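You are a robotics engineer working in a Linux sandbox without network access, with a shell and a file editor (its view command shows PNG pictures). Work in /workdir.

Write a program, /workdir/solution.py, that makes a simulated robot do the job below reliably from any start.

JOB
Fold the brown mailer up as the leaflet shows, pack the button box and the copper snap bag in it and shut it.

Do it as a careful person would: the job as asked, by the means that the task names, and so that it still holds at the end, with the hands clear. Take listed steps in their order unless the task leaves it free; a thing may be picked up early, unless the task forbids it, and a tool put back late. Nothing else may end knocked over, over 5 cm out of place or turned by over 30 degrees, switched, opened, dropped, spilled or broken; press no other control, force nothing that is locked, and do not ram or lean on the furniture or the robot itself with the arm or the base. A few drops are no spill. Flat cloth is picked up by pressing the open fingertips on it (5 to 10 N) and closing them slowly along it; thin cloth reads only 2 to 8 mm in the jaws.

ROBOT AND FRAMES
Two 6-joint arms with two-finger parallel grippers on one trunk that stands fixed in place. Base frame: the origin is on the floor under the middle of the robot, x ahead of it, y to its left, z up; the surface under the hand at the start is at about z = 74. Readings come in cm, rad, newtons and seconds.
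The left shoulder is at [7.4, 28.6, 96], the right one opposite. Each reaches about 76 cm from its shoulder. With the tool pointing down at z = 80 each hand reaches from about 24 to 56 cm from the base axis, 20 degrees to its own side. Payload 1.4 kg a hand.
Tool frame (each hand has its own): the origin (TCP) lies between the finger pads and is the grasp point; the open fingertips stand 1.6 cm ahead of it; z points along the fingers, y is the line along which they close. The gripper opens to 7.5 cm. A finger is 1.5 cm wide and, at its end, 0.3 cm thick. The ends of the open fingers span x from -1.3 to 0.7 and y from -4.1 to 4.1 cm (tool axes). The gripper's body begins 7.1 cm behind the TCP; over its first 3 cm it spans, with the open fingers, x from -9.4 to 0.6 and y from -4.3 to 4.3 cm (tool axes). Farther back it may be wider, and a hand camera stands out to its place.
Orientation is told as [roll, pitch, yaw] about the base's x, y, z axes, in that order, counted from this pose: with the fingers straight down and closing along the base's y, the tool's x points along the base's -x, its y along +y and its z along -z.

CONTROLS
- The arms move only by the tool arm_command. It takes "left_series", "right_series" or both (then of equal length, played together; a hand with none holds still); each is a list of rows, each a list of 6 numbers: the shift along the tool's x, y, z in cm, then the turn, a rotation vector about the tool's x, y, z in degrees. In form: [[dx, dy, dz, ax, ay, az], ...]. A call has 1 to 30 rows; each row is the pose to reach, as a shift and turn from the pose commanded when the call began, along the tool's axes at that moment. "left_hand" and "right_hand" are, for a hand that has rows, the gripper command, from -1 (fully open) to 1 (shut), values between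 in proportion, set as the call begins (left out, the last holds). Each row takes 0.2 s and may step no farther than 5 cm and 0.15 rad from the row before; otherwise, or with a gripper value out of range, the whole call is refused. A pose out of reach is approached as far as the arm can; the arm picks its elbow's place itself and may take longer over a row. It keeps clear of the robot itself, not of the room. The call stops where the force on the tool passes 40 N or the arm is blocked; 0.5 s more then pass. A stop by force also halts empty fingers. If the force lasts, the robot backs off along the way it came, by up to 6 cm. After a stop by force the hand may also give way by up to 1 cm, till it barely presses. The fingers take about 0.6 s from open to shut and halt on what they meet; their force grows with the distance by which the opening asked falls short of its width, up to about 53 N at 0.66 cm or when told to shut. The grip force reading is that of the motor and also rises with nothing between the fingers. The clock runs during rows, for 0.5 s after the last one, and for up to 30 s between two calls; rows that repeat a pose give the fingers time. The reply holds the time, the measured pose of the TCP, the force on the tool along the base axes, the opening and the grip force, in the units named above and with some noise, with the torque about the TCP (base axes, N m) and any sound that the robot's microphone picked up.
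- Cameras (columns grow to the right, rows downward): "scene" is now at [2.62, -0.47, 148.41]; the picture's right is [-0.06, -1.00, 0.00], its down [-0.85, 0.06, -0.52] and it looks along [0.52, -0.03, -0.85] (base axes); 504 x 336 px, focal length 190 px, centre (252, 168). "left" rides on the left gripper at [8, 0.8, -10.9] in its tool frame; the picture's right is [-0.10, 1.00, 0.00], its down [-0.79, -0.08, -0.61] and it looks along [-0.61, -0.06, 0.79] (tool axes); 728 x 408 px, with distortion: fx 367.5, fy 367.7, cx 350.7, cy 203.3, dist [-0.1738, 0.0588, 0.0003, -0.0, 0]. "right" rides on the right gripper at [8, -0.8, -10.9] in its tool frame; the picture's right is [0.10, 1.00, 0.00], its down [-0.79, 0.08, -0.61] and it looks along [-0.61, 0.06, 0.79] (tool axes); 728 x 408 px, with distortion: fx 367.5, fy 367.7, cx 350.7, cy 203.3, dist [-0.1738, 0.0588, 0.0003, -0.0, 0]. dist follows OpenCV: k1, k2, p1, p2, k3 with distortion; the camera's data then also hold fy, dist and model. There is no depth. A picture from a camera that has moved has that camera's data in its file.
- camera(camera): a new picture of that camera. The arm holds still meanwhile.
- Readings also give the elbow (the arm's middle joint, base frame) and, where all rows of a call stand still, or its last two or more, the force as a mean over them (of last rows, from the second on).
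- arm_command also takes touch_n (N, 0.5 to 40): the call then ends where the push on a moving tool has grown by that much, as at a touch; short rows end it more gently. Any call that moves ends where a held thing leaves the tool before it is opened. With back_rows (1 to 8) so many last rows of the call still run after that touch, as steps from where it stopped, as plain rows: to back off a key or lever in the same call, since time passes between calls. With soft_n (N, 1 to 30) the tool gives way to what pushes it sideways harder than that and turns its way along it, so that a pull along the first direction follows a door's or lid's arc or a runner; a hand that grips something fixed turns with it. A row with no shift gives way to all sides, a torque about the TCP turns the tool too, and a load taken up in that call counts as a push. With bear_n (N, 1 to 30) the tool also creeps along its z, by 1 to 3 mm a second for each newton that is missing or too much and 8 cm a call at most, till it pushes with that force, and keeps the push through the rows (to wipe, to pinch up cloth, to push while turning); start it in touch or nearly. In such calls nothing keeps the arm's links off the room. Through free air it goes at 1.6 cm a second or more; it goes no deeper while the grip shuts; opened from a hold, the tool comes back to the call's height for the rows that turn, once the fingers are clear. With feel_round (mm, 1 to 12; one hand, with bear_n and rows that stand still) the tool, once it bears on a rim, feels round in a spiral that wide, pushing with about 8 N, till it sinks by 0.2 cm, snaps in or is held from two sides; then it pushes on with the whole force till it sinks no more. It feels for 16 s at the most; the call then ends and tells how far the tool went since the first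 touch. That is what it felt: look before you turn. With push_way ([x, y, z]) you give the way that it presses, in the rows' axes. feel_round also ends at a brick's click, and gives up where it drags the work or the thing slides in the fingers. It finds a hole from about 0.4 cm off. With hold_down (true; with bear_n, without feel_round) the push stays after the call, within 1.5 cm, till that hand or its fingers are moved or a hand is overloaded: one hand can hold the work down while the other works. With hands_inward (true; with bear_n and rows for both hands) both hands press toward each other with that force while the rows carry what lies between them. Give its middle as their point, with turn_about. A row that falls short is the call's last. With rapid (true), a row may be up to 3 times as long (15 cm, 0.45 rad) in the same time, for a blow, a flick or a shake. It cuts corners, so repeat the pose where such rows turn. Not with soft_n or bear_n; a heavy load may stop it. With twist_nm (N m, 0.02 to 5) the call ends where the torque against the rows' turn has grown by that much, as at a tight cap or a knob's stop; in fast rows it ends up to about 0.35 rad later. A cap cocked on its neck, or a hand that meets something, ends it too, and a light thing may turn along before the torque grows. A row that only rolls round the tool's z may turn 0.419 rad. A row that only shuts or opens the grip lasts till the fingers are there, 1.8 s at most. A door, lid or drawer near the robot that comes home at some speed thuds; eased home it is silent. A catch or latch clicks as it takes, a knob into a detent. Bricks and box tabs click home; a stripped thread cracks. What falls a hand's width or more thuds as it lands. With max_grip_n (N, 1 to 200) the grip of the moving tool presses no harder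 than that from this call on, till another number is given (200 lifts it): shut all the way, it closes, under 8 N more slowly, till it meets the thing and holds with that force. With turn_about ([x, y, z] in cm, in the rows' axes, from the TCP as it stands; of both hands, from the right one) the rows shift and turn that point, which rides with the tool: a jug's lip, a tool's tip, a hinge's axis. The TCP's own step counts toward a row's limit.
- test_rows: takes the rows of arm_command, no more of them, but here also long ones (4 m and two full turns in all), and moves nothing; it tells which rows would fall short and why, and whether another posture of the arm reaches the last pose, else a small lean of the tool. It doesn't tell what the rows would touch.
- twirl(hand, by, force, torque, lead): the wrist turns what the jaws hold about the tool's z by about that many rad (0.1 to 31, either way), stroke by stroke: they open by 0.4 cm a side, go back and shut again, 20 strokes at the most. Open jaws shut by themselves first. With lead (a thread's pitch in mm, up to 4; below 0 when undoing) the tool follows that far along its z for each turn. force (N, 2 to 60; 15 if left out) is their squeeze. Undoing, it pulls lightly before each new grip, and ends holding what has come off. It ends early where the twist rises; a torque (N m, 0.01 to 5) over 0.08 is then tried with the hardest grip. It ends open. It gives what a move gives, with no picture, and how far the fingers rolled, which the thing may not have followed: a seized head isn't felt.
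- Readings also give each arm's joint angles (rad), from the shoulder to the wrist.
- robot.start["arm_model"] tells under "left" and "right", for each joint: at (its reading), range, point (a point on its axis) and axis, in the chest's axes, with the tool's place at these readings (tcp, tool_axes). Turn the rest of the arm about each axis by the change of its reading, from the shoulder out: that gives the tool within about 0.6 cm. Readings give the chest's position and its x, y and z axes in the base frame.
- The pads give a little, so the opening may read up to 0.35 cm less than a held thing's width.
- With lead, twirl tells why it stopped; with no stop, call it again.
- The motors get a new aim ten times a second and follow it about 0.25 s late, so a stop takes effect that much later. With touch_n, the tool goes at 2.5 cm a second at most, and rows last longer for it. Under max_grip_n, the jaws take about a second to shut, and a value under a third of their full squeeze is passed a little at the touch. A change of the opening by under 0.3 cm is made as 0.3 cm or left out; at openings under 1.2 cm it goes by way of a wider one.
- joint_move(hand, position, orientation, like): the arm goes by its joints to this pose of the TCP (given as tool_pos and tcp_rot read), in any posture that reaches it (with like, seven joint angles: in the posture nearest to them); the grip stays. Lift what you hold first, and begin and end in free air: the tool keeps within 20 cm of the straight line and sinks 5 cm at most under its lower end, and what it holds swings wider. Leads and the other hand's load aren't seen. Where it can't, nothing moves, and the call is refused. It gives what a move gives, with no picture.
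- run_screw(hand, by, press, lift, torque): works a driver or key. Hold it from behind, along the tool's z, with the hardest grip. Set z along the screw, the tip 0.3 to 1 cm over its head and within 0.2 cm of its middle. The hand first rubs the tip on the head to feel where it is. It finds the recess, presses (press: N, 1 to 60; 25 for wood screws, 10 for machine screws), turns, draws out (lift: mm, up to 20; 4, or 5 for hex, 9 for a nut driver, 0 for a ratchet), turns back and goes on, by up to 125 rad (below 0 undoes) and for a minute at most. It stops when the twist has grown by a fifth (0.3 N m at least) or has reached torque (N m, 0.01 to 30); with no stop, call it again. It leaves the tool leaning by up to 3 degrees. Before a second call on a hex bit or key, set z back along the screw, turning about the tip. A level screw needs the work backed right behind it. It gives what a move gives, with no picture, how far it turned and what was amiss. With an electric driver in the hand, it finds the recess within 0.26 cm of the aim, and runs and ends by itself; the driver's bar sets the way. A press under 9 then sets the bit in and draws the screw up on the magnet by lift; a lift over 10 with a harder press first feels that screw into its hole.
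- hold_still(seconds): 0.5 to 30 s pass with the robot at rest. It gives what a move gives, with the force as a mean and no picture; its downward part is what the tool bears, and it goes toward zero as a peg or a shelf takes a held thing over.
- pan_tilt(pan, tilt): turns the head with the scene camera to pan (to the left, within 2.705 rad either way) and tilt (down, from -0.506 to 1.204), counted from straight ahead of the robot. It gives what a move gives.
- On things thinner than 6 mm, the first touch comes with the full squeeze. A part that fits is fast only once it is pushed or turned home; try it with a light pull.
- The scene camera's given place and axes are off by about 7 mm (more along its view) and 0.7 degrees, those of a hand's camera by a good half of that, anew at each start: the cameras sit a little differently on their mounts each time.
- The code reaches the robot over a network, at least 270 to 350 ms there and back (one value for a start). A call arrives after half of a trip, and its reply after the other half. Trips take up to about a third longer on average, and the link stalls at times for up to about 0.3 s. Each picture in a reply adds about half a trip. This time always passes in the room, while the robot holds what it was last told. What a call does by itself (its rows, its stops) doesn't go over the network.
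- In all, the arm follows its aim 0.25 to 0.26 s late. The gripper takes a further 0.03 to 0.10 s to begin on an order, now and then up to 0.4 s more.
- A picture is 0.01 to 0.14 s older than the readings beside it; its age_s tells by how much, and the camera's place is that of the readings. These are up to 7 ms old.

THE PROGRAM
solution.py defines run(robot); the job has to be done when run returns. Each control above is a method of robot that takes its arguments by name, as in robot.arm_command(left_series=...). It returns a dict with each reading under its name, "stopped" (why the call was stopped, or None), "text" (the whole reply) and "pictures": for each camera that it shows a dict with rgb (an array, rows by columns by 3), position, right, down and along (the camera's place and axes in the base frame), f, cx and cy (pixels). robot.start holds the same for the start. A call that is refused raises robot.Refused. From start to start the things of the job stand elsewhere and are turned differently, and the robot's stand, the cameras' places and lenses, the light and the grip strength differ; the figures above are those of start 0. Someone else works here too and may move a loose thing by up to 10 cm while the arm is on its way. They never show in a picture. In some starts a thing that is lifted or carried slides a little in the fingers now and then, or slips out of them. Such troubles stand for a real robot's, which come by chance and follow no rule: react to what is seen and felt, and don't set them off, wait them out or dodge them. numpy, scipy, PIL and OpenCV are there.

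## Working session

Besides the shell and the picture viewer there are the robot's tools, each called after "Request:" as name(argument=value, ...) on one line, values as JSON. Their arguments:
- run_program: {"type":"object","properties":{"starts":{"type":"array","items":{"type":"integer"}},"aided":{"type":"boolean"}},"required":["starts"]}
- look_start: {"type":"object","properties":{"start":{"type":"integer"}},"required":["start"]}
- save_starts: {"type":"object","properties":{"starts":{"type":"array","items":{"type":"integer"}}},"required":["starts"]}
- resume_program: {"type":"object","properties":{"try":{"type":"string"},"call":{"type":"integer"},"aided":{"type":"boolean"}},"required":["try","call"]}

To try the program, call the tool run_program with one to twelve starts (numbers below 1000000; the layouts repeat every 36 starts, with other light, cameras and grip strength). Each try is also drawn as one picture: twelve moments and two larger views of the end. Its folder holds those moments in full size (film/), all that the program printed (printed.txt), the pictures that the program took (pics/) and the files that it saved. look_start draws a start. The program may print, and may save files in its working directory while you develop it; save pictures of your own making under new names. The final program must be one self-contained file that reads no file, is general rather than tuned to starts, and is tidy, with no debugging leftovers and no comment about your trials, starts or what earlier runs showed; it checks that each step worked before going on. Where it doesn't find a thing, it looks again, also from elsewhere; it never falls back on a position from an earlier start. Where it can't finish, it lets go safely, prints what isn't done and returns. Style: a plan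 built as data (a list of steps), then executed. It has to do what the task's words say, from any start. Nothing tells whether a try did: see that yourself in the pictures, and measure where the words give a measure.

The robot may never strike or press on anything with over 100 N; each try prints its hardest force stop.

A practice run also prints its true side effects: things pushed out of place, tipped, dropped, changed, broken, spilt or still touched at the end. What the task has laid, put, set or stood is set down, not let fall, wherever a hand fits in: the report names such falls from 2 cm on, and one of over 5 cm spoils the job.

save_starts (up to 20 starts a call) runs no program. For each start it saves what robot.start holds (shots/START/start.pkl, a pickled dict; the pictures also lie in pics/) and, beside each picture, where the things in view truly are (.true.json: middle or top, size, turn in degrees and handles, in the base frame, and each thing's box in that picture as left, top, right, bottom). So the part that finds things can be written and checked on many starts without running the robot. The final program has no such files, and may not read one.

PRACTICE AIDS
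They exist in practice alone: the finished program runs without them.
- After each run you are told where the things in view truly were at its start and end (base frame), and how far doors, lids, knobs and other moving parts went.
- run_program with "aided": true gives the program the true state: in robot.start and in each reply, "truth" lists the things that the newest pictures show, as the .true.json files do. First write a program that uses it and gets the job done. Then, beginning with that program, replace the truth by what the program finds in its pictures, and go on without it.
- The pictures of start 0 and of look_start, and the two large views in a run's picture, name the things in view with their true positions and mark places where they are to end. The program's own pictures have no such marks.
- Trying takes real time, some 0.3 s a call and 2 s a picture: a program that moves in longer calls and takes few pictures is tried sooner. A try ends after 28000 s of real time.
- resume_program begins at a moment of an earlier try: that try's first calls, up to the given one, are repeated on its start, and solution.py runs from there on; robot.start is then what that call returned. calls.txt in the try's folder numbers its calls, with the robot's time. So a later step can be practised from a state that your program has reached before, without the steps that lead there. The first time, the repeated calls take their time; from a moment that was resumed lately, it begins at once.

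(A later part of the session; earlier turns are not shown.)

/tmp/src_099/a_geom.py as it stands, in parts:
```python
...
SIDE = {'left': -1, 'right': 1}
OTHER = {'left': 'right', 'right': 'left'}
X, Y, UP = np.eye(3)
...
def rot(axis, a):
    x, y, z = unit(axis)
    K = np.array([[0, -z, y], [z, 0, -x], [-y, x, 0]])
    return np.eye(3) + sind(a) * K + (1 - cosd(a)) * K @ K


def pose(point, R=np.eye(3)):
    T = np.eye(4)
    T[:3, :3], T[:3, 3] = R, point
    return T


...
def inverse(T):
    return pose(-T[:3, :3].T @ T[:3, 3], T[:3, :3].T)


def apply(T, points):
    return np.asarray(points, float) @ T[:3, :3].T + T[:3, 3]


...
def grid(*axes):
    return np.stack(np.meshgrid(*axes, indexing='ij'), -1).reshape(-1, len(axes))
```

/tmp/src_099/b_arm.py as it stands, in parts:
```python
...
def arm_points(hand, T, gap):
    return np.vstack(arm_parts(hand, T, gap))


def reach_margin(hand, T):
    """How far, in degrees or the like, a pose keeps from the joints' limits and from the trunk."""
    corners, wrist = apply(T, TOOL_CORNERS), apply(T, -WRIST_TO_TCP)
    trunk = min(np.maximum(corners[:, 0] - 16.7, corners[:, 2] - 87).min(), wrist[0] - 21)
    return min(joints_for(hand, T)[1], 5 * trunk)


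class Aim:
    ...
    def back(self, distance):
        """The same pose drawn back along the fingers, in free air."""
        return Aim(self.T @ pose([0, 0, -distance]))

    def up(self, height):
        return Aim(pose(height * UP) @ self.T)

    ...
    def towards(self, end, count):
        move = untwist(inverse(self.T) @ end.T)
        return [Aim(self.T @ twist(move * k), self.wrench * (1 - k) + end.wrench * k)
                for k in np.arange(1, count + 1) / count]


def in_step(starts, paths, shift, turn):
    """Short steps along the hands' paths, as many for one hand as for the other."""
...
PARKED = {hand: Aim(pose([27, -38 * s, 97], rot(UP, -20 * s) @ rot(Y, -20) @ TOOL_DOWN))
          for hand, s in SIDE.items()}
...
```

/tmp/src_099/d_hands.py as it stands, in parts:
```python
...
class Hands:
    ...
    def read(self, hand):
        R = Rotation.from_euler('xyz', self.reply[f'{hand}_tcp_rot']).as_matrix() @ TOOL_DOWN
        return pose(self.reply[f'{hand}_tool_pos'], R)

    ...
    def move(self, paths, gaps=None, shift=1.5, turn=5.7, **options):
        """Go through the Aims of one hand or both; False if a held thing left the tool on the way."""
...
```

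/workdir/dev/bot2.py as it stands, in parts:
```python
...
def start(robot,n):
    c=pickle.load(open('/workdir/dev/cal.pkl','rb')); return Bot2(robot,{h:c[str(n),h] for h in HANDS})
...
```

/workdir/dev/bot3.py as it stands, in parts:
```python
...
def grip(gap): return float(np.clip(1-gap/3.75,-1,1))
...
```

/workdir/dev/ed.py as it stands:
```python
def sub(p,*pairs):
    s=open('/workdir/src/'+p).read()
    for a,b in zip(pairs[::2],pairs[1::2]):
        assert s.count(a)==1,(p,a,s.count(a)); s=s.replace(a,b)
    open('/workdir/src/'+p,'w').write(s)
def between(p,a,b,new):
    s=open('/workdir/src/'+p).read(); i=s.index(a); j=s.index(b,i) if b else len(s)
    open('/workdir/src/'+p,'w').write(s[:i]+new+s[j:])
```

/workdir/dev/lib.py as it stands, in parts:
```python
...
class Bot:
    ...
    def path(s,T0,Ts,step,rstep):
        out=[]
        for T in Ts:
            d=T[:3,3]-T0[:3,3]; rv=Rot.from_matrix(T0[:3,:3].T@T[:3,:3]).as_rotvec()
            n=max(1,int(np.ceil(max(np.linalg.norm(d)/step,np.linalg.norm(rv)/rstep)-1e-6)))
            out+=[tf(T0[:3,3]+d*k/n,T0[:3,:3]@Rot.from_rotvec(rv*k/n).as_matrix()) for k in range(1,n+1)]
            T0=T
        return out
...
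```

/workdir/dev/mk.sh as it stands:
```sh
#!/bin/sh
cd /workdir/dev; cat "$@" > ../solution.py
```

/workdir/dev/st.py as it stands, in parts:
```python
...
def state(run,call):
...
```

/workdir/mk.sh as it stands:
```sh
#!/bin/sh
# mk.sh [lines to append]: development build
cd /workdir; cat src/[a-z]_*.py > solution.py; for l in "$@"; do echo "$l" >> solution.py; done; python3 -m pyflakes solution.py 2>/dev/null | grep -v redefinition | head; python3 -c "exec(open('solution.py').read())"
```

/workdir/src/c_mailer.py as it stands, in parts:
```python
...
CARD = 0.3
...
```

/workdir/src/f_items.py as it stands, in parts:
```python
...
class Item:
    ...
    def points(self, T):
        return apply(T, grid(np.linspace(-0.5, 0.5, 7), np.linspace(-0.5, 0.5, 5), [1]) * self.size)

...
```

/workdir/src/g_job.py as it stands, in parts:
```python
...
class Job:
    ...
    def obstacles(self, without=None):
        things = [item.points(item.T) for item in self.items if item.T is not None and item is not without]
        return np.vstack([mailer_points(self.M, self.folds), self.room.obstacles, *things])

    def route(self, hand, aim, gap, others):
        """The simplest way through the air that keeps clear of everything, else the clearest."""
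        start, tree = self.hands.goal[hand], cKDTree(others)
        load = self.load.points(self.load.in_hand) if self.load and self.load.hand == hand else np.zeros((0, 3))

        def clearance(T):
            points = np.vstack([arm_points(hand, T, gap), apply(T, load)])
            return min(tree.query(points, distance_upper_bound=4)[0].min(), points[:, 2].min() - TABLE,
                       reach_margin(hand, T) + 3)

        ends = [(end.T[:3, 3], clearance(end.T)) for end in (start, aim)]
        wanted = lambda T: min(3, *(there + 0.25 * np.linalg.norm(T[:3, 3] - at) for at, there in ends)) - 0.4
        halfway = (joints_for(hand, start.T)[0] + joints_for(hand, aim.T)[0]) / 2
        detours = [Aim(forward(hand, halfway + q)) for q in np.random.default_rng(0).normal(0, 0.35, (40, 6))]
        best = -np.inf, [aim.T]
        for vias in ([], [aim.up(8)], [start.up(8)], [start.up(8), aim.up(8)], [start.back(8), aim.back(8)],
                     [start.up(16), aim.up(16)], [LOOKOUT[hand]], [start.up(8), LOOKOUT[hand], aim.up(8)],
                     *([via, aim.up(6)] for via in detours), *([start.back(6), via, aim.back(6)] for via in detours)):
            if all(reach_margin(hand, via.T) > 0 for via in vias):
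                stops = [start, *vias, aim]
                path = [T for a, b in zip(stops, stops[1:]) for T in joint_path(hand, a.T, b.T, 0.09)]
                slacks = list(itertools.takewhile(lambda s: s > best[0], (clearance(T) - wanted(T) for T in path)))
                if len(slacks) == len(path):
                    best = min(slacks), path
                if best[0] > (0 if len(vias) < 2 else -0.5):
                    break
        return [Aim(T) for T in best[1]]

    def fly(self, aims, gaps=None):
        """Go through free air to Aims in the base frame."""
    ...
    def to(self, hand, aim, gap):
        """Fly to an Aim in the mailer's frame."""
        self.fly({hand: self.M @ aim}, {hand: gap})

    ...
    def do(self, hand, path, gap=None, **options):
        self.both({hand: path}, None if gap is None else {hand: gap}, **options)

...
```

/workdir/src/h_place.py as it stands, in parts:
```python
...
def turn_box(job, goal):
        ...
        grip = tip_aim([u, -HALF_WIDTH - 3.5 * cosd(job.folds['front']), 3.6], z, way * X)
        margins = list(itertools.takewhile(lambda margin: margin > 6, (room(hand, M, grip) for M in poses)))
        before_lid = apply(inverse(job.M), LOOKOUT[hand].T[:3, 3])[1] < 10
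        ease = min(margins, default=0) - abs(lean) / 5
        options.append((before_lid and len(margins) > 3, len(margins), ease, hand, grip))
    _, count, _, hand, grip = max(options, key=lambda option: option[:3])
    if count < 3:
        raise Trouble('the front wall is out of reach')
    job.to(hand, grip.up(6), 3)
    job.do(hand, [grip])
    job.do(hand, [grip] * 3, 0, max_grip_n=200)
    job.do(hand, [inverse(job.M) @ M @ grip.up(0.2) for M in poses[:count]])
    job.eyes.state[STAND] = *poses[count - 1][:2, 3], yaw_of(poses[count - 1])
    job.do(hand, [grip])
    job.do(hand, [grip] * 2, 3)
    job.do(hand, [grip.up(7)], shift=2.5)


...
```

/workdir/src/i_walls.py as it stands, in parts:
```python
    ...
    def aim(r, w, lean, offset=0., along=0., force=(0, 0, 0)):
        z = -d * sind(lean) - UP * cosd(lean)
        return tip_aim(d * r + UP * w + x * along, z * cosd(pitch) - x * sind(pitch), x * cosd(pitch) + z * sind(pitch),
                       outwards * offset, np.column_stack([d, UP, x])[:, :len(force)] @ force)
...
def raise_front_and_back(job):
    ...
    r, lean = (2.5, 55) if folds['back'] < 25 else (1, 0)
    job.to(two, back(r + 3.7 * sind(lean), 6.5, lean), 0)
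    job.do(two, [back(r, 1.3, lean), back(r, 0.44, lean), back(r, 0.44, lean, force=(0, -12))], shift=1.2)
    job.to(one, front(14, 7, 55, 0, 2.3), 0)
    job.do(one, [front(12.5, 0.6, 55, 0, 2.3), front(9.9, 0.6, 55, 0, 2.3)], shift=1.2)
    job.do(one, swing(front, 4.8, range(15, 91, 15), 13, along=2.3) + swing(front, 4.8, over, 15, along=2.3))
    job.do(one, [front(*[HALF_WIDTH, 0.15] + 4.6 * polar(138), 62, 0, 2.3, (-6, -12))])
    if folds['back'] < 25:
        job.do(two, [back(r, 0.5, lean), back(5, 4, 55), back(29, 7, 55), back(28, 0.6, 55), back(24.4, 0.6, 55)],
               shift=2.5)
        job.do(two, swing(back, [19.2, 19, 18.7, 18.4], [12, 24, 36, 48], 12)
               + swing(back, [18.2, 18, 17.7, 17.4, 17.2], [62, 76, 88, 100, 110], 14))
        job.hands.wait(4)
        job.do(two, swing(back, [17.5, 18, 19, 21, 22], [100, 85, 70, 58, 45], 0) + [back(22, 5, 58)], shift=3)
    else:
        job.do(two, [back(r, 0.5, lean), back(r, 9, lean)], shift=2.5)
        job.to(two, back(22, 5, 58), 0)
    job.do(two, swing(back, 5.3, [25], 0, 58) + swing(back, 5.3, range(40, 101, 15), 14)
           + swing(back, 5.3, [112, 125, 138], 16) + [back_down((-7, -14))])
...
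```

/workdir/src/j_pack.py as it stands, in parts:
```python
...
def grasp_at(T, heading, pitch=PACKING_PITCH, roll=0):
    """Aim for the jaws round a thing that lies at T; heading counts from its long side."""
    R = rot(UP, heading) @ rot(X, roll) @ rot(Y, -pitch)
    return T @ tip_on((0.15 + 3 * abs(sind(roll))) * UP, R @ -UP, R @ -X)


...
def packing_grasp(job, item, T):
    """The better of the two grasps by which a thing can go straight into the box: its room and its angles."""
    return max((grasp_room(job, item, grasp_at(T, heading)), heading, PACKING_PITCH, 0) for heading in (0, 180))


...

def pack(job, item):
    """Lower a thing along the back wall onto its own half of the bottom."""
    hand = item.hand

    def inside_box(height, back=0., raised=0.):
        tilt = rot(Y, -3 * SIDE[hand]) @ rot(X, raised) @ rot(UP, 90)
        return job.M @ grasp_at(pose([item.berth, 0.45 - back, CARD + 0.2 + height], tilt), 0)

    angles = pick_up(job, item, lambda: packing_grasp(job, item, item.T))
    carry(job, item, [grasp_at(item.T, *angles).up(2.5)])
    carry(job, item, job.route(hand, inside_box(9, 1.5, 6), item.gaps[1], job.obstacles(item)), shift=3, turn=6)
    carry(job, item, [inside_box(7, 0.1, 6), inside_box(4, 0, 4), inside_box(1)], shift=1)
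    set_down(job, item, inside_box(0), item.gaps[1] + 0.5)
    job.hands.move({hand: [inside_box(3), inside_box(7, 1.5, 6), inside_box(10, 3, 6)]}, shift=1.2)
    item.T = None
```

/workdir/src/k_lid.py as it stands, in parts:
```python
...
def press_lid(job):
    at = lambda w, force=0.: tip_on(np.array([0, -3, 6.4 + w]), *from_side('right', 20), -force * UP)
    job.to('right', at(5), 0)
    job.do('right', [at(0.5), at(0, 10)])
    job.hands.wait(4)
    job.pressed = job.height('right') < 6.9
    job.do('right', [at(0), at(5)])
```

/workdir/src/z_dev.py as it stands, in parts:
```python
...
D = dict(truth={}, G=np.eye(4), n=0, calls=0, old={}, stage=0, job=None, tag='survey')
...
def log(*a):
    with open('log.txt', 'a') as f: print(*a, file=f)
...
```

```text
start 131: the program ran to its end; ended at 107 s after 55 calls; force stops 0; side effects: none; picture: runs/101_start131/film.png
truly, at the start (base frame, cm): brown mailer middle [31.2, -7.1, 74.1], turned -95.0 degrees; button box middle [46.3, -31.8, 74.9], turned -93.0 degrees; brown mailer inside top [31.6, -7.2, 74.3], turned -95.0 degrees; copper snap bag middle [48.2, 12.5, 74.9], turned 145.0 degrees; brown mailer right back ear middle [38.3, -18.5, 74.1], turned to 0.0 degrees (shut 90.0, open 0.0); brown mailer right outer wall middle [30.2, -19.0, 74.1], turned to -0.0 degrees (shut 90.0, open 0.0); brown mailer right wall top middle [29.9, -22.3, 74.1], turned to -0.0 degrees (shut 90.0, open 0.0); brown mailer right inner wall middle [29.6, -25.6, 74.1], turned to -0.0 degrees (shut 90.0, open 0.0); brown mailer right lid wing middle [46.5, -18.4, 74.1], turned to 0.0 degrees (shut 90.0, open 0.0); brown mailer right front ear middle [22.3, -17.1, 74.1], turned to -0.0 degrees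 (shut 90.0, open 0.0); brown mailer back wall middle [39.4, -7.8, 74.1], turned to -0.0 degrees (shut 90.0, open 0.0); brown mailer lid middle [47.4, -8.5, 74.1], turned to -0.0 degrees (shut 90.0, open 0.0); brown mailer front wall middle [23.1, -6.4, 74.1], turned to 0.0 degrees (shut 90.0, open 0.0); brown mailer tuck flap middle [55.0, -9.2, 74.1], turned to -0.0 degrees (shut 90.0, open 0.0); brown mailer left back ear middle [40.2, 2.9, 74.1], turned to 0.0 degrees (shut 90.0, open 0.0); brown mailer left outer wall middle [32.3, 4.7, 74.1], turned to -0.0 degrees (shut 90.0, open 0.0)
truly, at the end (base frame, cm): brown mailer middle [31.2, -7.1, 74.1], turned -95.0 degrees; button box middle [46.1, -32.0, 74.9], turned -94.0 degrees; brown mailer inside top [31.6, -7.2, 74.3], turned -95.0 degrees; copper snap bag middle [47.9, 12.8, 74.9]; brown mailer left back ear middle [40.2, 2.9, 74.1], turned to 0.0 degrees (shut 90.0, open 0.0); brown mailer left lid wing middle [48.3, 1.3, 74.1], turned to 0.0 degrees (shut 90.0, open 0.0); brown mailer left inner wall middle [32.9, 11.4, 74.1], turned to -0.0 degrees (shut 90.0, open 0.0); brown mailer left wall top middle [32.6, 8.1, 74.1], turned to -0.0 degrees (shut 90.0, open 0.0); brown mailer left outer wall middle [32.3, 4.7, 74.1], turned to -0.0 degrees (shut 90.0, open 0.0); brown mailer lid middle [47.4, -8.5, 74.1], turned to -0.0 degrees (shut 90.0, open 0.0); brown mailer back wall middle [39.4, -7.8, 74.1], turned to -0.0 degrees (shut 90.0, open 0.0); brown mailer right lid wing middle [46.5, -18.4, 74.1], turned to 0.0 degrees (shut 90.0, open 0.0); brown mailer right back ear middle [38.3, -18.5, 74.1], turned to 0.0 degrees (shut 90.0, open 0.0); brown mailer right inner wall middle [29.6, -25.6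, 74.1], turned to -0.0 degrees (shut 90.0, open 0.0); brown mailer tuck flap middle [55.0, -9.2, 74.1], turned to -0.0 degrees (shut 90.0, open 0.0); brown mailer left front ear middle [24.2, 4.3, 74.1], turned to -0.0 degrees (shut 90.0, open 0.0)
truly, parts that move: brown mailer right back ear turns from 90 (shut) to 0 (open) degrees: 0 at the start, 0 to 0 on the way, 0 at the end; brown mailer right outer wall turns from 90 (shut) to 0 (open) degrees: -0 at the start, -0 to -0 on the way, -0 at the end; brown mailer right wall top turns from 90 (shut) to 0 (open) degrees: -0 at the start, -0 to -0 on the way, -0 at the end; brown mailer right inner wall turns from 90 (shut) to 0 (open) degrees: -0 at the start, -0 to -0 on the way, -0 at the end; brown mailer right lid wing turns from 90 (shut) to 0 (open) degrees: 0 at the start, 0 to 0 on the way, 0 at the end; brown mailer right front ear turns from 90 (shut) to 0 (open) degrees: -0 at the start, -0 to -0 on the way, -0 at the end; brown mailer back wall turns from 90 (shut) to 0 (open) degrees: -0 at the start, -0 to -0 on the way, -0 at the end; brown mailer lid turns from 90 (shut) to 0 (open) degrees: -0 at the start, -0 to -0 on the way, -0 at the end
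[25] edge 21 far 62 M 30.3,-7.3,-95.1 G -0.9,-0.2,-0.1
The mailer is folded, packed and shut.
last: [55] carry copper snap bag:    t=107
 0.2 0.1 0.2 0.1 0.1 | 0.2 0.1 0.1 0.1 0.2 |

start 134: the program ran to its end; ended at 110 s after 55 calls; force stops 0; side effects: none; picture: runs/101_start134/film.png
truly, at the start (base frame, cm): brown mailer middle [45.5, -2.4, 74.1], turned 14.0 degrees; button box middle [41.9, -46.4, 74.9], turned 153.0 degrees; brown mailer inside top [45.4, -2.0, 74.3], turned 14.0 degrees; copper snap bag middle [44.7, 31.2, 74.9], turned 83.0 degrees; knurled mast rod middle [31.5, -61.0, 81.0], turned -90.0 degrees; plain mast rod middle [31.5, -66.5, 81.0], turned -90.0 degrees; teal thread cone middle [41.5, -59.2, 79.6], turned 120.0 degrees; brown mailer left lid wing middle [32.0, 11.0, 74.1], turned to 0.0 degrees (shut 90.0, open 0.0); peg block middle [31.5, -66.0, 75.2], turned -90.0 degrees; orange thread cone middle [41.5, -68.5, 79.6], turned -20.0 degrees; brown mailer left back ear middle [33.1, 2.8, 74.1], turned to 0.0 degrees (shut 90.0, open 0.0); brown mailer lid middle [41.6, 13.4, 74.1], turned to -0.0 degrees (shut 90.0, open 0.0); black thumb nut middle [31.5, -71.5, 76.1], turned -90.0 degrees; purple thread cone middle [51.0, -59.2, 79.6], turned 50.0 degrees; brown mailer tuck flap middle [39.8, 20.8, 74.1], turned to -0.0 degrees (shut 90.0, open 0.0); brown mailer back wall middle [43.5, 5.6, 74.1], turned to -0.0 degrees (shut 90.0, open 0.0)
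truly, at the end (base frame, cm): brown mailer middle [45.5, -2.4, 74.1], turned 14.0 degrees; button box middle [41.3, -46.3, 74.9], turned 154.0 degrees; brown mailer inside top [45.4, -2.0, 74.3], turned 14.0 degrees; copper snap bag middle [44.0, 31.1, 75.1]; brown mailer tuck flap middle [39.8, 20.8, 74.1], turned to -0.0 degrees (shut 90.0, open 0.0); teal thread cone middle [41.5, -59.2, 79.6], turned 120.0 degrees; knurled mast rod middle [31.5, -61.0, 81.0], turned -90.0 degrees; purple thread cone middle [51.0, -59.2, 79.6], turned 50.0 degrees; brown mailer lid middle [41.6, 13.4, 74.1], turned to -0.0 degrees (shut 90.0, open 0.0); brown mailer right lid wing middle [51.3, 15.7, 74.1], turned to 0.0 degrees (shut 90.0, open 0.0); plain mast rod middle [31.5, -66.5, 81.0], turned -90.0 degrees; peg block middle [31.5, -66.0, 75.2], turned -90.0 degrees; brown mailer left lid wing middle [32.0, 11.0, 74.1], turned to 0.0 degrees (shut 90.0, open 0.0); orange thread cone middle [41.5, -68.5, 79.6], turned -20.0 degrees; yellow thread cone middle [51.0, -68.5, 79.6], turned -90.0 degrees; brown mailer back wall middle [43.5, 5.6, 74.1], turned to -0.0 degrees (shut 90.0, open 0.0)
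truly, parts that move: brown mailer left lid wing turns from 90 (shut) to 0 (open) degrees: 0 at the start, 0 to 0 on the way, 0 at the end; brown mailer left back ear turns from 90 (shut) to 0 (open) degrees: 0 at the start, 0 to 0 on the way, 0 at the end; brown mailer lid turns from 90 (shut) to 0 (open) degrees: -0 at the start, -0 to -0 on the way, -0 at the end; brown mailer tuck flap turns from 90 (shut) to 0 (open) degrees: -0 at the start, -0 to -0 on the way, -0 at the end; brown mailer back wall turns from 90 (shut) to 0 (open) degrees: -0 at the start, -0 to -0 on the way, -0 at the end; brown mailer right lid wing turns from 90 (shut) to 0 (open) degrees: 0 at the start, 0 to 0 on the way, 0 at the end; brown mailer left front ear turns from 90 (shut) to 0 (open) degrees: -0 at the start, -0 to -0 on the way, -0 at the end; brown mailer left inner wall turns from 90 (shut) to 0 (open) degrees: -0 at the start, -0 to -0 on the way, -0 at the end
[25] edge 24 far 69 M 44.3,-2.7,13.9 G -1.2,-0.3,-0.1
The mailer is folded, packed and shut.
last: [55] carry copper snap bag:    t=110
 0.2 0.1 0.2 0.1 0.1 | 0.1 0.2 0.1 0.2 0.1 |

start 135: the program ran to its end; ended at 107 s after 55 calls; force stops 0; side effects: none; picture: runs/101_start135/film.png
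truly, at the start (base frame, cm): brown mailer middle [43.6, 0.2, 74.1], turned 132.0 degrees; button box middle [60.3, -28.8, 74.9], turned 49.0 degrees; brown mailer inside top [43.3, -0.1, 74.3], turned 132.0 degrees; copper snap bag middle [45.3, 28.3, 74.9], turned -166.0 degrees; knurled mast rod middle [36.5, -51.0, 81.0], turned -90.0 degrees; plain mast rod middle [36.5, -56.5, 81.0], turned -90.0 degrees; teal thread cone middle [46.5, -49.2, 79.6], turned 120.0 degrees; peg block middle [36.5, -56.0, 75.2], turned -90.0 degrees; black thumb nut middle [36.5, -61.5, 76.1], turned -90.0 degrees; orange thread cone middle [46.5, -58.5, 79.6], turned -20.0 degrees; purple thread cone middle [56.0, -49.2, 79.6], turned 50.0 degrees; yellow thread cone middle [56.0, -58.5, 79.6], turned -90.0 degrees; brown mailer right inner wall middle [31.1, 13.9, 74.1], turned to -0.0 degrees (shut 90.0, open 0.0); brown mailer tuck flap middle [25.8, -15.9, 74.1], turned to -0.0 degrees (shut 90.0, open 0.0); brown mailer left lid wing middle [38.2, -18.1, 74.1], turned to 0.0 degrees (shut 90.0, open 0.0); brown mailer right wall top middle [33.3, 11.5, 74.1], turned to -0.0 degrees (shut 90.0, open 0.0)
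truly, at the end (base frame, cm): brown mailer middle [43.6, 0.2, 74.1], turned 132.0 degrees; button box middle [60.0, -29.3, 74.9], turned 48.0 degrees; brown mailer inside top [43.3, -0.1, 74.3], turned 132.0 degrees; copper snap bag middle [44.9, 28.4, 75.1]; purple thread cone middle [56.0, -49.2, 79.6], turned 50.0 degrees; teal thread cone middle [46.5, -49.2, 79.6], turned 120.0 degrees; brown mailer left inner wall middle [56.0, -13.6, 74.1], turned to -0.0 degrees (shut 90.0, open 0.0); brown mailer right front ear middle [42.3, 13.5, 74.1], turned to -0.0 degrees (shut 90.0, open 0.0); brown mailer left wall top middle [53.8, -11.2, 74.1], turned to -0.0 degrees (shut 90.0, open 0.0); brown mailer left back ear middle [44.8, -13.2, 74.1], turned to 0.0 degrees (shut 90.0, open 0.0); brown mailer right inner wall middle [31.1, 13.9, 74.1], turned to -0.0 degrees (shut 90.0, open 0.0); brown mailer left lid wing middle [38.2, -18.1, 74.1], turned to 0.0 degrees (shut 90.0, open 0.0); brown mailer right wall top middle [33.3, 11.5, 74.1], turned to -0.0 degrees (shut 90.0, open 0.0); brown mailer left outer wall middle [51.5, -8.7, 74.1], turned to -0.0 degrees (shut 90.0, open 0.0); yellow thread cone middle [56.0, -58.5, 79.6], turned -90.0 degrees; brown mailer right outer wall middle [35.6, 9.0, 74.1], turned to -0.0 degrees (shut 90.0, open 0.0)
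truly, parts that move: brown mailer right inner wall turns from 90 (shut) to 0 (open) degrees: -0 at the start, -0 to -0 on the way, -0 at the end; brown mailer tuck flap turns from 90 (shut) to 0 (open) degrees: -0 at the start, -0 to -0 on the way, -0 at the end; brown mailer left lid wing turns from 90 (shut) to 0 (open) degrees: 0 at the start, 0 to 0 on the way, 0 at the end; brown mailer right wall top turns from 90 (shut) to 0 (open) degrees: -0 at the start, -0 to -0 on the way, -0 at the end; brown mailer right front ear turns from 90 (shut) to 0 (open) degrees: -0 at the start, -0 to -0 on the way, -0 at the end; brown mailer right outer wall turns from 90 (shut) to 0 (open) degrees: -0 at the start, -0 to -0 on the way, -0 at the end; brown mailer lid turns from 90 (shut) to 0 (open) degrees: -0 at the start, -0 to -0 on the way, -0 at the end; brown mailer right back ear turns from 90 (shut) to 0 (open) degrees: 0 at the start, 0 to 0 on the way, 0 at the end
[25] edge 28 far 72 M 42.5,0.4,132.1 G -1.1,0.2,0.1
The mailer is folded, packed and shut.
last: [55] carry copper snap bag:    t=107
 0.1 0.1 0.2 0.1 0.1 | 0.1 0.1 0.2 0.1 0.1 |

start 136: the program ran to its end; ended at 108 s after 55 calls; force stops 0; side effects: none; picture: runs/101_start136/film.png
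truly, at the start (base frame, cm): brown mailer middle [44.7, -17.5, 74.1], turned -40.0 degrees; button box middle [46.7, -45.9, 74.9], turned -160.0 degrees; brown mailer inside top [45.0, -17.2, 74.3], turned -40.0 degrees; copper snap bag middle [49.4, 28.1, 74.9], turned 15.0 degrees; knurled mast rod middle [36.5, -61.0, 81.0], turned -90.0 degrees; plain mast rod middle [36.5, -66.5, 81.0], turned -90.0 degrees; peg block middle [36.5, -66.0, 75.2], turned -90.0 degrees; teal thread cone middle [46.5, -59.2, 79.6], turned 120.0 degrees; black thumb nut middle [36.5, -71.5, 76.1], turned -90.0 degrees; orange thread cone middle [46.5, -68.5, 79.6], turned -20.0 degrees; purple thread cone middle [56.0, -59.2, 79.6], turned 50.0 degrees; brown mailer front wall middle [39.5, -23.8, 74.1], turned to 0.0 degrees (shut 90.0, open 0.0); brown mailer right front ear middle [47.8, -30.6, 74.1], turned to -0.0 degrees (shut 90.0, open 0.0); yellow thread cone middle [56.0, -68.5, 79.6], turned -90.0 degrees; brown mailer left front ear middle [31.3, -16.8, 74.1], turned to -0.0 degrees (shut 90.0, open 0.0)
truly, at the end (base frame, cm): brown mailer middle [44.7, -17.5, 74.1], turned -40.0 degrees; button box middle [46.4, -46.3, 74.9], turned -159.0 degrees; brown mailer inside top [45.0, -17.2, 74.3], turned -40.0 degrees; copper snap bag middle [48.9, 28.3, 75.0]; teal thread cone middle [46.5, -59.2, 79.6], turned 120.0 degrees; knurled mast rod middle [36.5, -61.0, 81.0], turned -90.0 degrees; purple thread cone middle [56.0, -59.2, 79.6], turned 50.0 degrees; plain mast rod middle [36.5, -66.5, 81.0], turned -90.0 degrees; brown mailer right front ear middle [47.8, -30.6, 74.1], turned to -0.0 degrees (shut 90.0, open 0.0); peg block middle [36.5, -66.0, 75.2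], turned -90.0 degrees; orange thread cone middle [46.5, -68.5, 79.6], turned -20.0 degrees; yellow thread cone middle [56.0, -68.5, 79.6], turned -90.0 degrees; brown mailer front wall middle [39.5, -23.8, 74.1], turned to 0.0 degrees (shut 90.0, open 0.0); brown mailer right inner wall middle [59.0, -29.4, 74.1], turned to -0.0 degrees (shut 90.0, open 0.0); brown mailer right wall top middle [56.5, -27.3, 74.1], turned to -0.0 degrees (shut 90.0, open 0.0); brown mailer right outer wall middle [53.9, -25.1, 74.1], turned to -0.0 degrees (shut 90.0, open 0.0)
truly, parts that move: brown mailer front wall turns from 90 (shut) to 0 (open) degrees: 0 at the start, 0 to 0 on the way, 0 at the end; brown mailer right front ear turns from 90 (shut) to 0 (open) degrees: -0 at the start, -0 to -0 on the way, -0 at the end; brown mailer left front ear turns from 90 (shut) to 0 (open) degrees: -0 at the start, -0 to -0 on the way, -0 at the end; brown mailer left outer wall turns from 90 (shut) to 0 (open) degrees: -0 at the start, -0 to -0 on the way, -0 at the end; brown mailer right outer wall turns from 90 (shut) to 0 (open) degrees: -0 at the start, -0 to -0 on the way, -0 at the end; brown mailer left wall top turns from 90 (shut) to 0 (open) degrees: -0 at the start, -0 to -0 on the way, -0 at the end; brown mailer left inner wall turns from 90 (shut) to 0 (open) degrees: -0 at the start, -0 to -0 on the way, -0 at the end; brown mailer left lid wing turns from 90 (shut) to 0 (open) degrees: 0 at the start, 0 to 0 on the way, 0 at the end
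[25] edge 29 far 76 M 44.8,-17.1,-39.6 G 0.1,0.4,0.4
The mailer is folded, packed and shut.
last: [55] carry copper snap bag:    t=108
 0.1 0.1 0.2 0.2 0.1 | 0.2 0.2 0.2 0.2 0.1 |

start 137: the program ran to its end; ended at 108 s after 55 calls; force stops 0; side effects: none; picture: runs/101_start137/film.png
truly, at the start (base frame, cm): brown mailer middle [42.9, -0.9, 74.1], turned -78.0 degrees; button box middle [54.0, -27.6, 74.9], turned -147.0 degrees; brown mailer inside top [43.3, -0.8, 74.3], turned -78.0 degrees; copper snap bag middle [47.1, 27.2, 74.9], turned -24.0 degrees; brown mailer left front ear middle [32.8, 7.8, 74.1], turned to -0.0 degrees (shut 90.0, open 0.0); knurled mast rod middle [36.5, -61.0, 81.0], turned -90.0 degrees; brown mailer front wall middle [35.0, -2.7, 74.1], turned to 0.0 degrees (shut 90.0, open 0.0); brown mailer left outer wall middle [40.4, 10.7, 74.1], turned to -0.0 degrees (shut 90.0, open 0.0); brown mailer left wall top middle [39.6, 14.0, 74.1], turned to -0.0 degrees (shut 90.0, open 0.0); plain mast rod middle [36.5, -66.5, 81.0], turned -90.0 degrees; brown mailer left inner wall middle [38.9, 17.2, 74.1], turned to -0.0 degrees (shut 90.0, open 0.0); teal thread cone middle [46.5, -59.2, 79.6], turned 120.0 degrees; peg block middle [36.5, -66.0, 75.2], turned -90.0 degrees; brown mailer left back ear middle [48.5, 11.3, 74.1], turned to 0.0 degrees (shut 90.0, open 0.0); brown mailer right front ear middle [37.4, -13.2, 74.1], turned to -0.0 degrees (shut 90.0, open 0.0); black thumb nut middle [36.5, -71.5, 76.1], turned -90.0 degrees
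truly, at the end (base frame, cm): brown mailer middle [42.9, -0.9, 74.1], turned -78.0 degrees; button box middle [53.7, -28.1, 74.9], turned -146.0 degrees; brown mailer inside top [43.3, -0.8, 74.3], turned -78.0 degrees; copper snap bag middle [46.4, 27.5, 74.9]; brown mailer left inner wall middle [38.9, 17.2, 74.1], turned to -0.0 degrees (shut 90.0, open 0.0); brown mailer left wall top middle [39.6, 14.0, 74.1], turned to -0.0 degrees (shut 90.0, open 0.0); brown mailer left back ear middle [48.5, 11.3, 74.1], turned to 0.0 degrees (shut 90.0, open 0.0); brown mailer left outer wall middle [40.4, 10.7, 74.1], turned to -0.0 degrees (shut 90.0, open 0.0); brown mailer right inner wall middle [47.0, -19.1, 74.1], turned to -0.0 degrees (shut 90.0, open 0.0); brown mailer right wall top middle [46.2, -15.9, 74.1], turned to -0.0 degrees (shut 90.0, open 0.0); brown mailer left lid wing middle [56.7, 12.3, 74.1], turned to 0.0 degrees (shut 90.0, open 0.0); brown mailer left front ear middle [32.8, 7.8, 74.1], turned to -0.0 degrees (shut 90.0, open 0.0); brown mailer right outer wall middle [45.5, -12.6, 74.1], turned to -0.0 degrees (shut 90.0, open 0.0); brown mailer right back ear middle [53.1, -9.7, 74.1], turned to 0.0 degrees (shut 90.0, open 0.0); brown mailer back wall middle [51.0, 0.8, 74.1], turned to -0.0 degrees (shut 90.0, open 0.0); brown mailer right front ear middle [37.4, -13.2, 74.1], turned to -0.0 degrees (shut 90.0, open 0.0)
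truly, parts that move: brown mailer left front ear turns from 90 (shut) to 0 (open) degrees: -0 at the start, -0 to -0 on the way, -0 at the end; brown mailer front wall turns from 90 (shut) to 0 (open) degrees: 0 at the start, 0 to 0 on the way, 0 at the end; brown mailer left outer wall turns from 90 (shut) to 0 (open) degrees: -0 at the start, -0 to -0 on the way, -0 at the end; brown mailer left wall top turns from 90 (shut) to 0 (open) degrees: -0 at the start, -0 to -0 on the way, -0 at the end; brown mailer left inner wall turns from 90 (shut) to 0 (open) degrees: -0 at the start, -0 to -0 on the way, -0 at the end; brown mailer left back ear turns from 90 (shut) to 0 (open) degrees: 0 at the start, 0 to 0 on the way, 0 at the end; brown mailer right front ear turns from 90 (shut) to 0 (open) degrees: -0 at the start, -0 to -0 on the way, -0 at the end; brown mailer right inner wall turns from 90 (shut) to 0 (open) degrees: -0 at the start, -0 to -0 on the way, -0 at the end
[25] edge 29 far 75 M 42.5,-1.0,-77.9 G -0.4,-0.1,0.1
The mailer is folded, packed and shut.
last: [55] carry copper snap bag:    t=108
 0.1 0.0 0.1 0.1 0.1 | 0.1 0.2 0.2 0.2 0.2 |

start 138: the program ran to its end; ended at 108 s after 55 calls; force stops 0; side effects: none; picture: runs/101_start138/film.png
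truly, at the start (base frame, cm): brown mailer middle [47.1, 2.7, 74.1], turned -118.0 degrees; button box middle [41.0, -28.9, 74.9], turned 133.0 degrees; brown mailer inside top [47.5, 2.5, 74.3], turned -118.0 degrees; copper snap bag middle [54.2, 32.1, 74.9], turned -154.0 degrees; brown mailer right inner wall middle [38.5, -13.8, 74.1], turned to -0.0 degrees (shut 90.0, open 0.0); brown mailer right wall top middle [40.0, -10.9, 74.1], turned to -0.0 degrees (shut 90.0, open 0.0); brown mailer right front ear middle [35.0, -3.1, 74.1], turned to -0.0 degrees (shut 90.0, open 0.0); brown mailer right outer wall middle [41.6, -7.9, 74.1], turned to -0.0 degrees (shut 90.0, open 0.0); brown mailer right back ear middle [49.2, -10.6, 74.1], turned to 0.0 degrees (shut 90.0, open 0.0); brown mailer front wall middle [39.9, 6.5, 74.1], turned to 0.0 degrees (shut 90.0, open 0.0); brown mailer right lid wing middle [56.9, -13.7, 74.1], turned to 0.0 degrees (shut 90.0, open 0.0); brown mailer back wall middle [54.4, -1.2, 74.1], turned to -0.0 degrees (shut 90.0, open 0.0); brown mailer lid middle [61.5, -4.9, 74.1], turned to -0.0 degrees (shut 90.0, open 0.0); brown mailer left front ear middle [45.0, 15.9, 74.1], turned to -0.0 degrees (shut 90.0, open 0.0); brown mailer left outer wall middle [52.7, 13.2, 74.1], turned to -0.0 degrees (shut 90.0, open 0.0); brown mailer left back ear middle [59.3, 8.4, 74.1], turned to 0.0 degrees (shut 90.0, open 0.0)
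truly, at the end (base frame, cm): brown mailer middle [47.1, 2.7, 74.1], turned -118.0 degrees; button box middle [40.8, -29.0, 74.9], turned 132.0 degrees; brown mailer inside top [47.5, 2.5, 74.3], turned -118.0 degrees; copper snap bag middle [53.6, 32.3, 75.0]; brown mailer right inner wall middle [38.5, -13.8, 74.1], turned to -0.0 degrees (shut 90.0, open 0.0); brown mailer right wall top middle [40.0, -10.9, 74.1], turned to -0.0 degrees (shut 90.0, open 0.0); brown mailer left inner wall middle [55.8, 19.1, 74.1], turned to -0.0 degrees (shut 90.0, open 0.0); brown mailer right outer wall middle [41.6, -7.9, 74.1], turned to -0.0 degrees (shut 90.0, open 0.0); brown mailer right back ear middle [49.2, -10.6, 74.1], turned to 0.0 degrees (shut 90.0, open 0.0); brown mailer left wall top middle [54.3, 16.2, 74.1], turned to -0.0 degrees (shut 90.0, open 0.0); brown mailer left front ear middle [45.0, 15.9, 74.1], turned to -0.0 degrees (shut 90.0, open 0.0); brown mailer right lid wing middle [56.9, -13.7, 74.1], turned to 0.0 degrees (shut 90.0, open 0.0); brown mailer right front ear middle [35.0, -3.1, 74.1], turned to -0.0 degrees (shut 90.0, open 0.0); brown mailer left outer wall middle [52.7, 13.2, 74.1], turned to -0.0 degrees (shut 90.0, open 0.0); brown mailer left back ear middle [59.3, 8.4, 74.1], turned to 0.0 degrees (shut 90.0, open 0.0); brown mailer back wall middle [54.4, -1.2, 74.1], turned to -0.0 degrees (shut 90.0, open 0.0)
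truly, parts that move: brown mailer right inner wall turns from 90 (shut) to 0 (open) degrees: -0 at the start, -0 to -0 on the way, -0 at the end; brown mailer right wall top turns from 90 (shut) to 0 (open) degrees: -0 at the start, -0 to -0 on the way, -0 at the end; brown mailer right front ear turns from 90 (shut) to 0 (open) degrees: -0 at the start, -0 to -0 on the way, -0 at the end; brown mailer right outer wall turns from 90 (shut) to 0 (open) degrees: -0 at the start, -0 to -0 on the way, -0 at the end; brown mailer right back ear turns from 90 (shut) to 0 (open) degrees: 0 at the start, 0 to 0 on the way, 0 at the end; brown mailer front wall turns from 90 (shut) to 0 (open) degrees: 0 at the start, 0 to 0 on the way, 0 at the end; brown mailer right lid wing turns from 90 (shut) to 0 (open) degrees: 0 at the start, 0 to 0 on the way, 0 at the end; brown mailer back wall turns from 90 (shut) to 0 (open) degrees: -0 at the start, -0 to -0 on the way, -0 at the end
[25] edge 28 far 73 M 46.6,2.8,-117.5 G -0.5,0.1,0.5
The mailer is folded, packed and shut.
last: [55] carry copper snap bag:    t=108
 0.1 0.2 0.3 0.1 0.1 | 0.2 0.1 0.3 0.2 0.2 |
```

```bash
cd /workdir; cat dev/st.py dev/off.py; ls dev/states | wc -l; du -sh runs; df -h /workdir | tail -1
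```

```text
exec(open('/workdir/dev/off.py').read())
class Mock:
    class Refused(Exception): pass
    def __init__(s,T): s.T=dict(T); s.g={h:0 for h in HANDS}; s.t=0; s.worst=99; s.start=s.rep(); s.trace=[]
    def rep(s):
        r=dict(t=s.t,text='',stopped=None)
        for h in HANDS: r[h+'_tool_pos']=s.T[h][:3,3]; r[h+'_tcp_rot']=Rotation.from_matrix(s.T[h][:3,:3]@TOOL_DOWN).as_euler('xyz'); r[h+'_finger_gap']=s.g[h]
        return r
    def hold_still(s,seconds): s.t+=seconds; return s.rep()
    def arm_command(s,**k):
        for h in HANDS:
            if h+'_series' in k:
                rows=k[h+'_series']; n=len(rows); P=[twist(np.array(r)) for r in rows]
                s.trace.append((h,[s.T[h]@b for b in P])); s.T[h]=s.T[h]@P[-1]
                if h+'_hand' in k: s.g[h]=max(3.75*(1-k[h+'_hand']),4.8*(k.get('max_grip_n')==18))
        s.t+=.2*n+.8; return s.rep()
def state(run,call):
    t=float([l for l in open(glob.glob(f'/workdir/runs/{run}')[0]+'/calls.txt') if l.startswith(f'{call} ')][0].split()[1])
    fs=[f for f in glob.glob('/workdir/dev/states/*') if abs(float(os.path.basename(f).split('_')[0])-t)<.06]
    S=[S for S in (pickle.load(open(f,'rb')) for f in sorted(fs,key=os.path.getmtime)) if S['D']['calls']==call][-1]
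    J=Job.__new__(Job); J.hands=Hands(Mock(S['H']['command'])); vars(J.hands).update(S['H']); J.hands.goal={h:Aim(**a) for h,a in S['goal'].items()}
    J.eyes=Eyes.__new__(Eyes); vars(J.eyes).update(S['E']); J.eyes.hands=J.hands; J.items=make_items(); J.load=None; J.pressed=S['pressed']; J.tries=Counter()
    J.room=Room.__new__(Room); vars(J.room).update(S['room']); J.room.sheet=Sheet([50,0],np.array([35,75]),1)
    for i,s in zip(J.items,S['items']): vars(i).update(s)
    J.D=S['D']; return J
import pickle,glob,time,sys,os
exec(''.join(open(f).read() for f in sorted(glob.glob('/workdir/src/[a-y]_*.py'))))
np.set_printoptions(precision=2,suppress=True,linewidth=200)
def overlay(view,rgb,frames,reach=None,k=1):
    im=cv2.resize(rgb,None,fx=k,fy=k,interpolation=cv2.INTER_CUBIC); fr=cv2.resize(view.free,None,fx=k,fy=k)<.5; im[fr]=im[fr]//2+np.array([0,0,60],np.uint8)
    own,P,uv,n,on=view.edges(frames); pt=lambda q:tuple((((q+.5)*k-.5)*16).round().astype(int))
    for q,o in zip(uv,on): cv2.circle(im,pt(q),14,(255,0,255) if o else (0,0,255),-1,cv2.LINE_AA,4)
    if reach:
        for q in view.match(frames,reach)[2]: cv2.circle(im,pt(q),10,(0,255,0),-1,cv2.LINE_AA,4)
    return im if view.camera=='scene' else im[::-1,::-1]
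def sheet(ims,cols,out='v/a.png',k=1):
    h=max(i.shape[0] for i in ims); w=max(i.shape[1] for i in ims); W=np.zeros((h*((len(ims)+cols-1)//cols),w*cols,3),np.uint8)
    for i,im in enumerate(ims): W[i//cols*h:i//cols*h+im.shape[0],i%cols*w:i%cols*w+im.shape[1]]=im
    cv2.imwrite('/workdir/'+out,cv2.resize(W,None,fx=k,fy=k,interpolation=cv2.INTER_AREA)[...,::-1])
class Replay(Hands):
    def __init__(s,start):
        class R: pass
        r=R(); r.start=start; s.d=None; super().__init__(r)
    def load(s,f):
        s.d=pickle.load(open(f,'rb')); s.way=s.d['way']; s.command=dict(s.d['read']); return s.d
    def read(s,h): return s.d['read'][h] if s.d else super().read(h)
    def gap(s,h): return s.d['gap'][h]
    def call(s,c,**k): return dict(pictures={s.d['cam']:s.d['pic']})
1066
6.1G	runs
/dev/vda        252G  8.3G   73G  11% /
```

```bash
cd /workdir; python3 - <<'E'
exec(open('dev/ed.py').read())
sub('h_place.py',"    job.to(hand, grip.up(6), 3)\n","    job.fly({OTHER[hand]: PARKED[OTHER[hand]], hand: job.M @ grip.up(6)}, {hand: 3})\n")
sub('k_lid.py',"    job.do('right', [at(0.5), at(0, 10)])\n","    job.do('right', [at(1)])\n    job.do('right', [at(0), at(0, 10)], shift=0.4)\n")
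sub('i_walls.py',"""        job.do(two, [back(r, 0.5, lean), back(5, 4, 55), back(29, 7, 55), back(28, 0.6, 55), back(24.4, 0.6, 55)],
               shift=2.5)
""","""        job.do(two, [back(r, 0.5, lean), back(5, 4, 55), back(29, 7, 55), back(28.3, 2.5, 55)], shift=2.5)
        job.do(two, [back(28, 0.6, 55), back(24.4, 0.6, 55)], shift=1.2)
""")
between('j_pack.py',"def pack(job, item):",None,'''def pack(job, item):
    """Carry a thing low to the side of the box, lift it in and set it down against the back wall."""
    hand = item.hand

    def at(u, v, height, raised=0.):
        tilt = rot(Y, -3 * SIDE[hand]) @ rot(X, raised) @ rot(UP, 90)
        return job.M @ grasp_at(pose([u, v, CARD + 0.2 + height], tilt), 0)

    u, beside = item.berth, 18 * SIDE[hand]
    angles = pick_up(job, item, lambda: packing_grasp(job, item, item.T))
    carry(job, item, [grasp_at(item.T, *angles).up(4)])
    carry(job, item, job.route(hand, at(beside, -1, 4, 6), item.gaps[1], job.obstacles(item)), shift=3, turn=6)
    carry(job, item, [at(beside, -1, 8.5, 6), at(u, -1, 8.5, 6)], shift=2.5)
    carry(job, item, [at(u, 0.35, 7, 6), at(u, 0.45, 4, 4), at(u, 0.45, 1), at(u, 0.9, 0.3)], shift=1)
    set_down(job, item, at(u, 0.9, 0), item.gaps[1] + 0.5)
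    job.hands.move({hand: [at(u, 0.45, 3), at(u, -1, 7, 6), at(u, -2.5, 10, 6)]}, shift=1.2)
    item.T = None
''')
E
cat > dev/x7.py <<'E'
exec(open('/workdir/dev/st.py').read())
import re
for r in sorted(glob.glob('/workdir/runs/'+sys.argv[1]+'*')):
    L=open(r+'/steps.txt').read().split('\n'); out=[]
    for k,l in enumerate(L):
        if '] pack' in l:
            J=state(os.path.basename(r),int(L[k-1][1:].split(']')[0])); item=J.items['copper' in l]
            def pick_up(job,item,choose):
                _,*a=choose(); g=grasp_at(item.T,*a); job.hands.goal[item.hand]=g; job.hands.command[item.hand]=g.T; job.hands.robot.T[item.hand]=g.T
                item.in_hand=inverse(g.T)@item.T; job.load=item; return a
            rec=[]
            def carry(job,item,path,**o):
                steps=in_step(job.hands.goal,{item.hand:path},1.5,5)[item.hand]; job.hands.goal[item.hand]=path[-1]
                tree=cKDTree(job.obstacles(item)); T=[a.T for a in steps]
                rec.append((max((t@item.in_hand)[2,3] for t in T)-74,min(tree.query(np.vstack([arm_points(item.hand,t,item.gaps[1]),item.points(t@item.in_hand),apply(t@item.in_hand,grid([-4.4,4.4],[-2.5,2.5],[0]))]))[0].min() for t in T),min(reach_margin(item.hand,t) for t in T)))
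            set_down=lambda *a:0
            pack(J,item); out.append(' '.join(f'{h:.0f}/{c:.1f}/{m:.0f}' for h,c,m in rec[1:4]))
    print(r[-3:],' | '.join(out))
E
OMP_NUM_THREADS=1 python3 dev/x7.py 100 & OMP_NUM_THREADS=1 python3 dev/x7.py 099; wait
```

```text
t52 4/3.5/38 9/1.9/39 8/0.3/46 | 4/5.1/29 9/1.9/41 8/0.1/47
t58 26/4.2/2 9/1.9/39 8/0.3/43 | 4/5.1/28 9/1.8/38 8/0.1/43
t73 4/5.4/36 9/1.9/41 8/0.3/47 | 4/5.1/28 9/1.8/39 8/0.1/46
t74 4/5.4/36 9/1.9/41 8/0.3/47 | 4/5.1/39 9/1.8/40 8/0.1/47
t76 12/3.2/36 9/1.9/37 8/0.3/41 | 4/5.1/20 9/1.8/38 8/0.1/42
t77 12/3.2/39 9/1.9/40 8/0.3/47 | 4/3.8/40 9/1.8/41 8/0.1/49
106 5/3.1/31 9/1.9/31 8/0.3/36 | 15/2.6/6 9/1.9/34 8/0.1/37
107 4/4.1/37 9/1.9/38 8/0.3/42 | 4/5.1/37 9/1.9/38 8/0.1/43
t78 4/3.1/31 9/1.9/41 8/0.3/47 | 4/5.1/38 9/1.8/39 8/0.1/46
t79 4/5.1/34 9/1.9/33 8/0.3/37 | 5/4.9/33 9/1.7/33 8/0.1/37
t80 4/5.0/38 9/2.0/38 8/0.3/45 | 4/5.2/40 9/2.0/41 8/0.1/46
t81 12/3.1/40 9/1.9/41 8/0.3/48 | 4/5.1/29 9/1.8/41 8/0.1/49
t82 5/4.3/38 9/1.9/39 8/0.3/46 | 4/5.1/29 9/1.9/41 8/0.1/47
t83 12/3.2/38 9/1.9/39 8/0.3/42 | 4/5.1/28 9/1.8/38 8/0.1/43
t85 4/5.3/35 9/1.9/35 8/0.3/41 | 5/3.6/38 9/1.8/39 8/0.1/44
t86 12/3.1/31 9/2.0/31 8/0.3/38 | 12/2.6/36 9/2.0/35 8/0.1/39
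t96 12/3.1/41 9/1.8/42 8/0.3/50 | 5/3.8/42 9/1.9/43 8/0.1/53
t97 4/5.3/37 9/1.9/38 8/0.3/43 | 23/2.4/9 9/1.8/37 8/0.1/42
```

```bash
cd /workdir; python3 - <<'E'
exec(open('dev/ed.py').read())
sub('g_job.py',"""        best = -np.inf, [aim.T]
        for vias in ([], [aim.up(8)],""","""        best, direct = (-np.inf, [aim.T]), start.towards(aim, 4)[:-1] if len(load) else []    # a load is kept level
        for vias in (direct, [aim.up(8)],""")
E
grep -n "for vias in" -A3 src/g_job.py; OMP_NUM_THREADS=1 python3 dev/x7.py 100 & OMP_NUM_THREADS=1 python3 dev/x7.py 099; wait
```

```text
76:        for vias in (direct, [aim.up(8)], [start.up(8)], [start.up(8), aim.up(8)], [start.back(8), aim.back(8)],
77-                     [start.up(16), aim.up(16)], [LOOKOUT[hand]], [start.up(8), LOOKOUT[hand], aim.up(8)],
78-                     *([via, aim.up(6)] for via in detours), *([start.back(6), via, aim.back(6)] for via in detours)):
79-            if all(reach_margin(hand, via.T) > 0 for via in vias):
t52 4/3.5/37 9/1.9/39 8/0.3/46 | 4/5.1/27 9/1.9/41 8/0.1/47
t58 26/4.2/2 9/1.9/39 8/0.3/43 | 4/5.1/27 9/1.8/38 8/0.1/43
t73 4/5.4/33 9/1.9/41 8/0.3/47 | 4/5.1/27 9/1.8/39 8/0.1/46
t74 4/5.4/33 9/1.9/41 8/0.3/47 | 4/5.1/38 9/1.8/40 8/0.1/47
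t76 4/2.7/36 9/1.9/37 8/0.3/41 | 4/5.1/17 9/1.8/38 8/0.1/42
t77 5/3.1/39 9/1.9/40 8/0.3/47 | 4/4.5/40 9/1.8/41 8/0.1/49
106 4/4.5/31 9/1.9/31 8/0.3/36 | 5/2.7/26 9/1.9/34 8/0.1/37
107 4/5.4/37 9/1.9/38 8/0.3/42 | 4/5.1/34 9/1.9/38 8/0.1/43
t78 4/4.3/32 9/1.9/41 8/0.3/47 | 4/5.1/38 9/1.8/39 8/0.1/46
t79 5/5.4/33 9/1.9/33 8/0.3/37 | 4/5.1/33 9/1.7/33 8/0.1/37
t80 4/5.4/36 9/2.0/38 8/0.3/45 | 4/5.2/40 9/2.0/41 8/0.1/46
t81 5/3.1/40 9/1.9/41 8/0.3/48 | 4/5.1/27 9/1.8/41 8/0.1/49
t82 4/5.3/38 9/1.9/39 8/0.3/46 | 4/5.1/27 9/1.9/41 8/0.1/47
t83 4/3.8/38 9/1.9/39 8/0.3/42 | 4/5.1/27 9/1.8/38 8/0.1/43
t85 4/5.4/31 9/1.9/35 8/0.3/41 | 4/4.5/38 9/1.8/39 8/0.1/44
t86 4/2.9/31 9/2.0/31 8/0.3/38 | 12/2.6/36 9/2.0/35 8/0.1/39
t96 4/3.3/41 9/1.8/42 8/0.3/50 | 5/4.7/42 9/1.9/43 8/0.1/53
t97 4/5.4/35 9/1.9/38 8/0.3/43 | 23/2.4/9 9/1.8/37 8/0.1/42
```

```bash
cd /workdir; cat > dev/slip2.py <<'E'

_carry = carry
def carry(job, item, path, **options):
    yaw = D.setdefault('yaw0', round([t for t in job.hands.robot.start.get('truth') or [] if t['name'] == 'brown mailer'][0]['yaw'])) if job.hands.robot.start['t'] == 0 else SLIP_KEY
    name, shift, share = SLIPS.get(yaw, ('none', 0, 0))
    if name in item.name and D['tag'].startswith('pack') and options.get('shift') == shift and not D.get('slipped'):
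        D['slipped'] = True; hand = item.hand; steps = in_step(job.hands.goal, {hand: path}, 1, 5)[hand]; k = max(1, int(share * len(steps)))
        job.hands.move({hand: steps[:k]}, shift=3); log('   SLIP')
        job.hands.move({hand: steps[k - 1:k] * 2}, {hand: item.gaps[1] + 0.5}, max_grip_n=200); job.hands.move({hand: steps[k - 1:k] * 3}, {hand: 0}, max_grip_n=18)
        path = steps[k - 1:k]
    _carry(job, item, path, **options)
SLIPS = {-127: ('box', 3, .5), -4: ('bag', 3, .5), -77: ('box', 2.5, .3), 138: ('bag', 2.5, .3), -115: ('box', 2.5, .7), -105: ('bag', 2.5, .7), -95: ('box', 2.5, 1), 14: ('bag', 2.5, 1)}
E
./mk.sh "USE_TRUTH = 'x'" "$(cat dev/slip2.py)"
```

```text
(no output)
```

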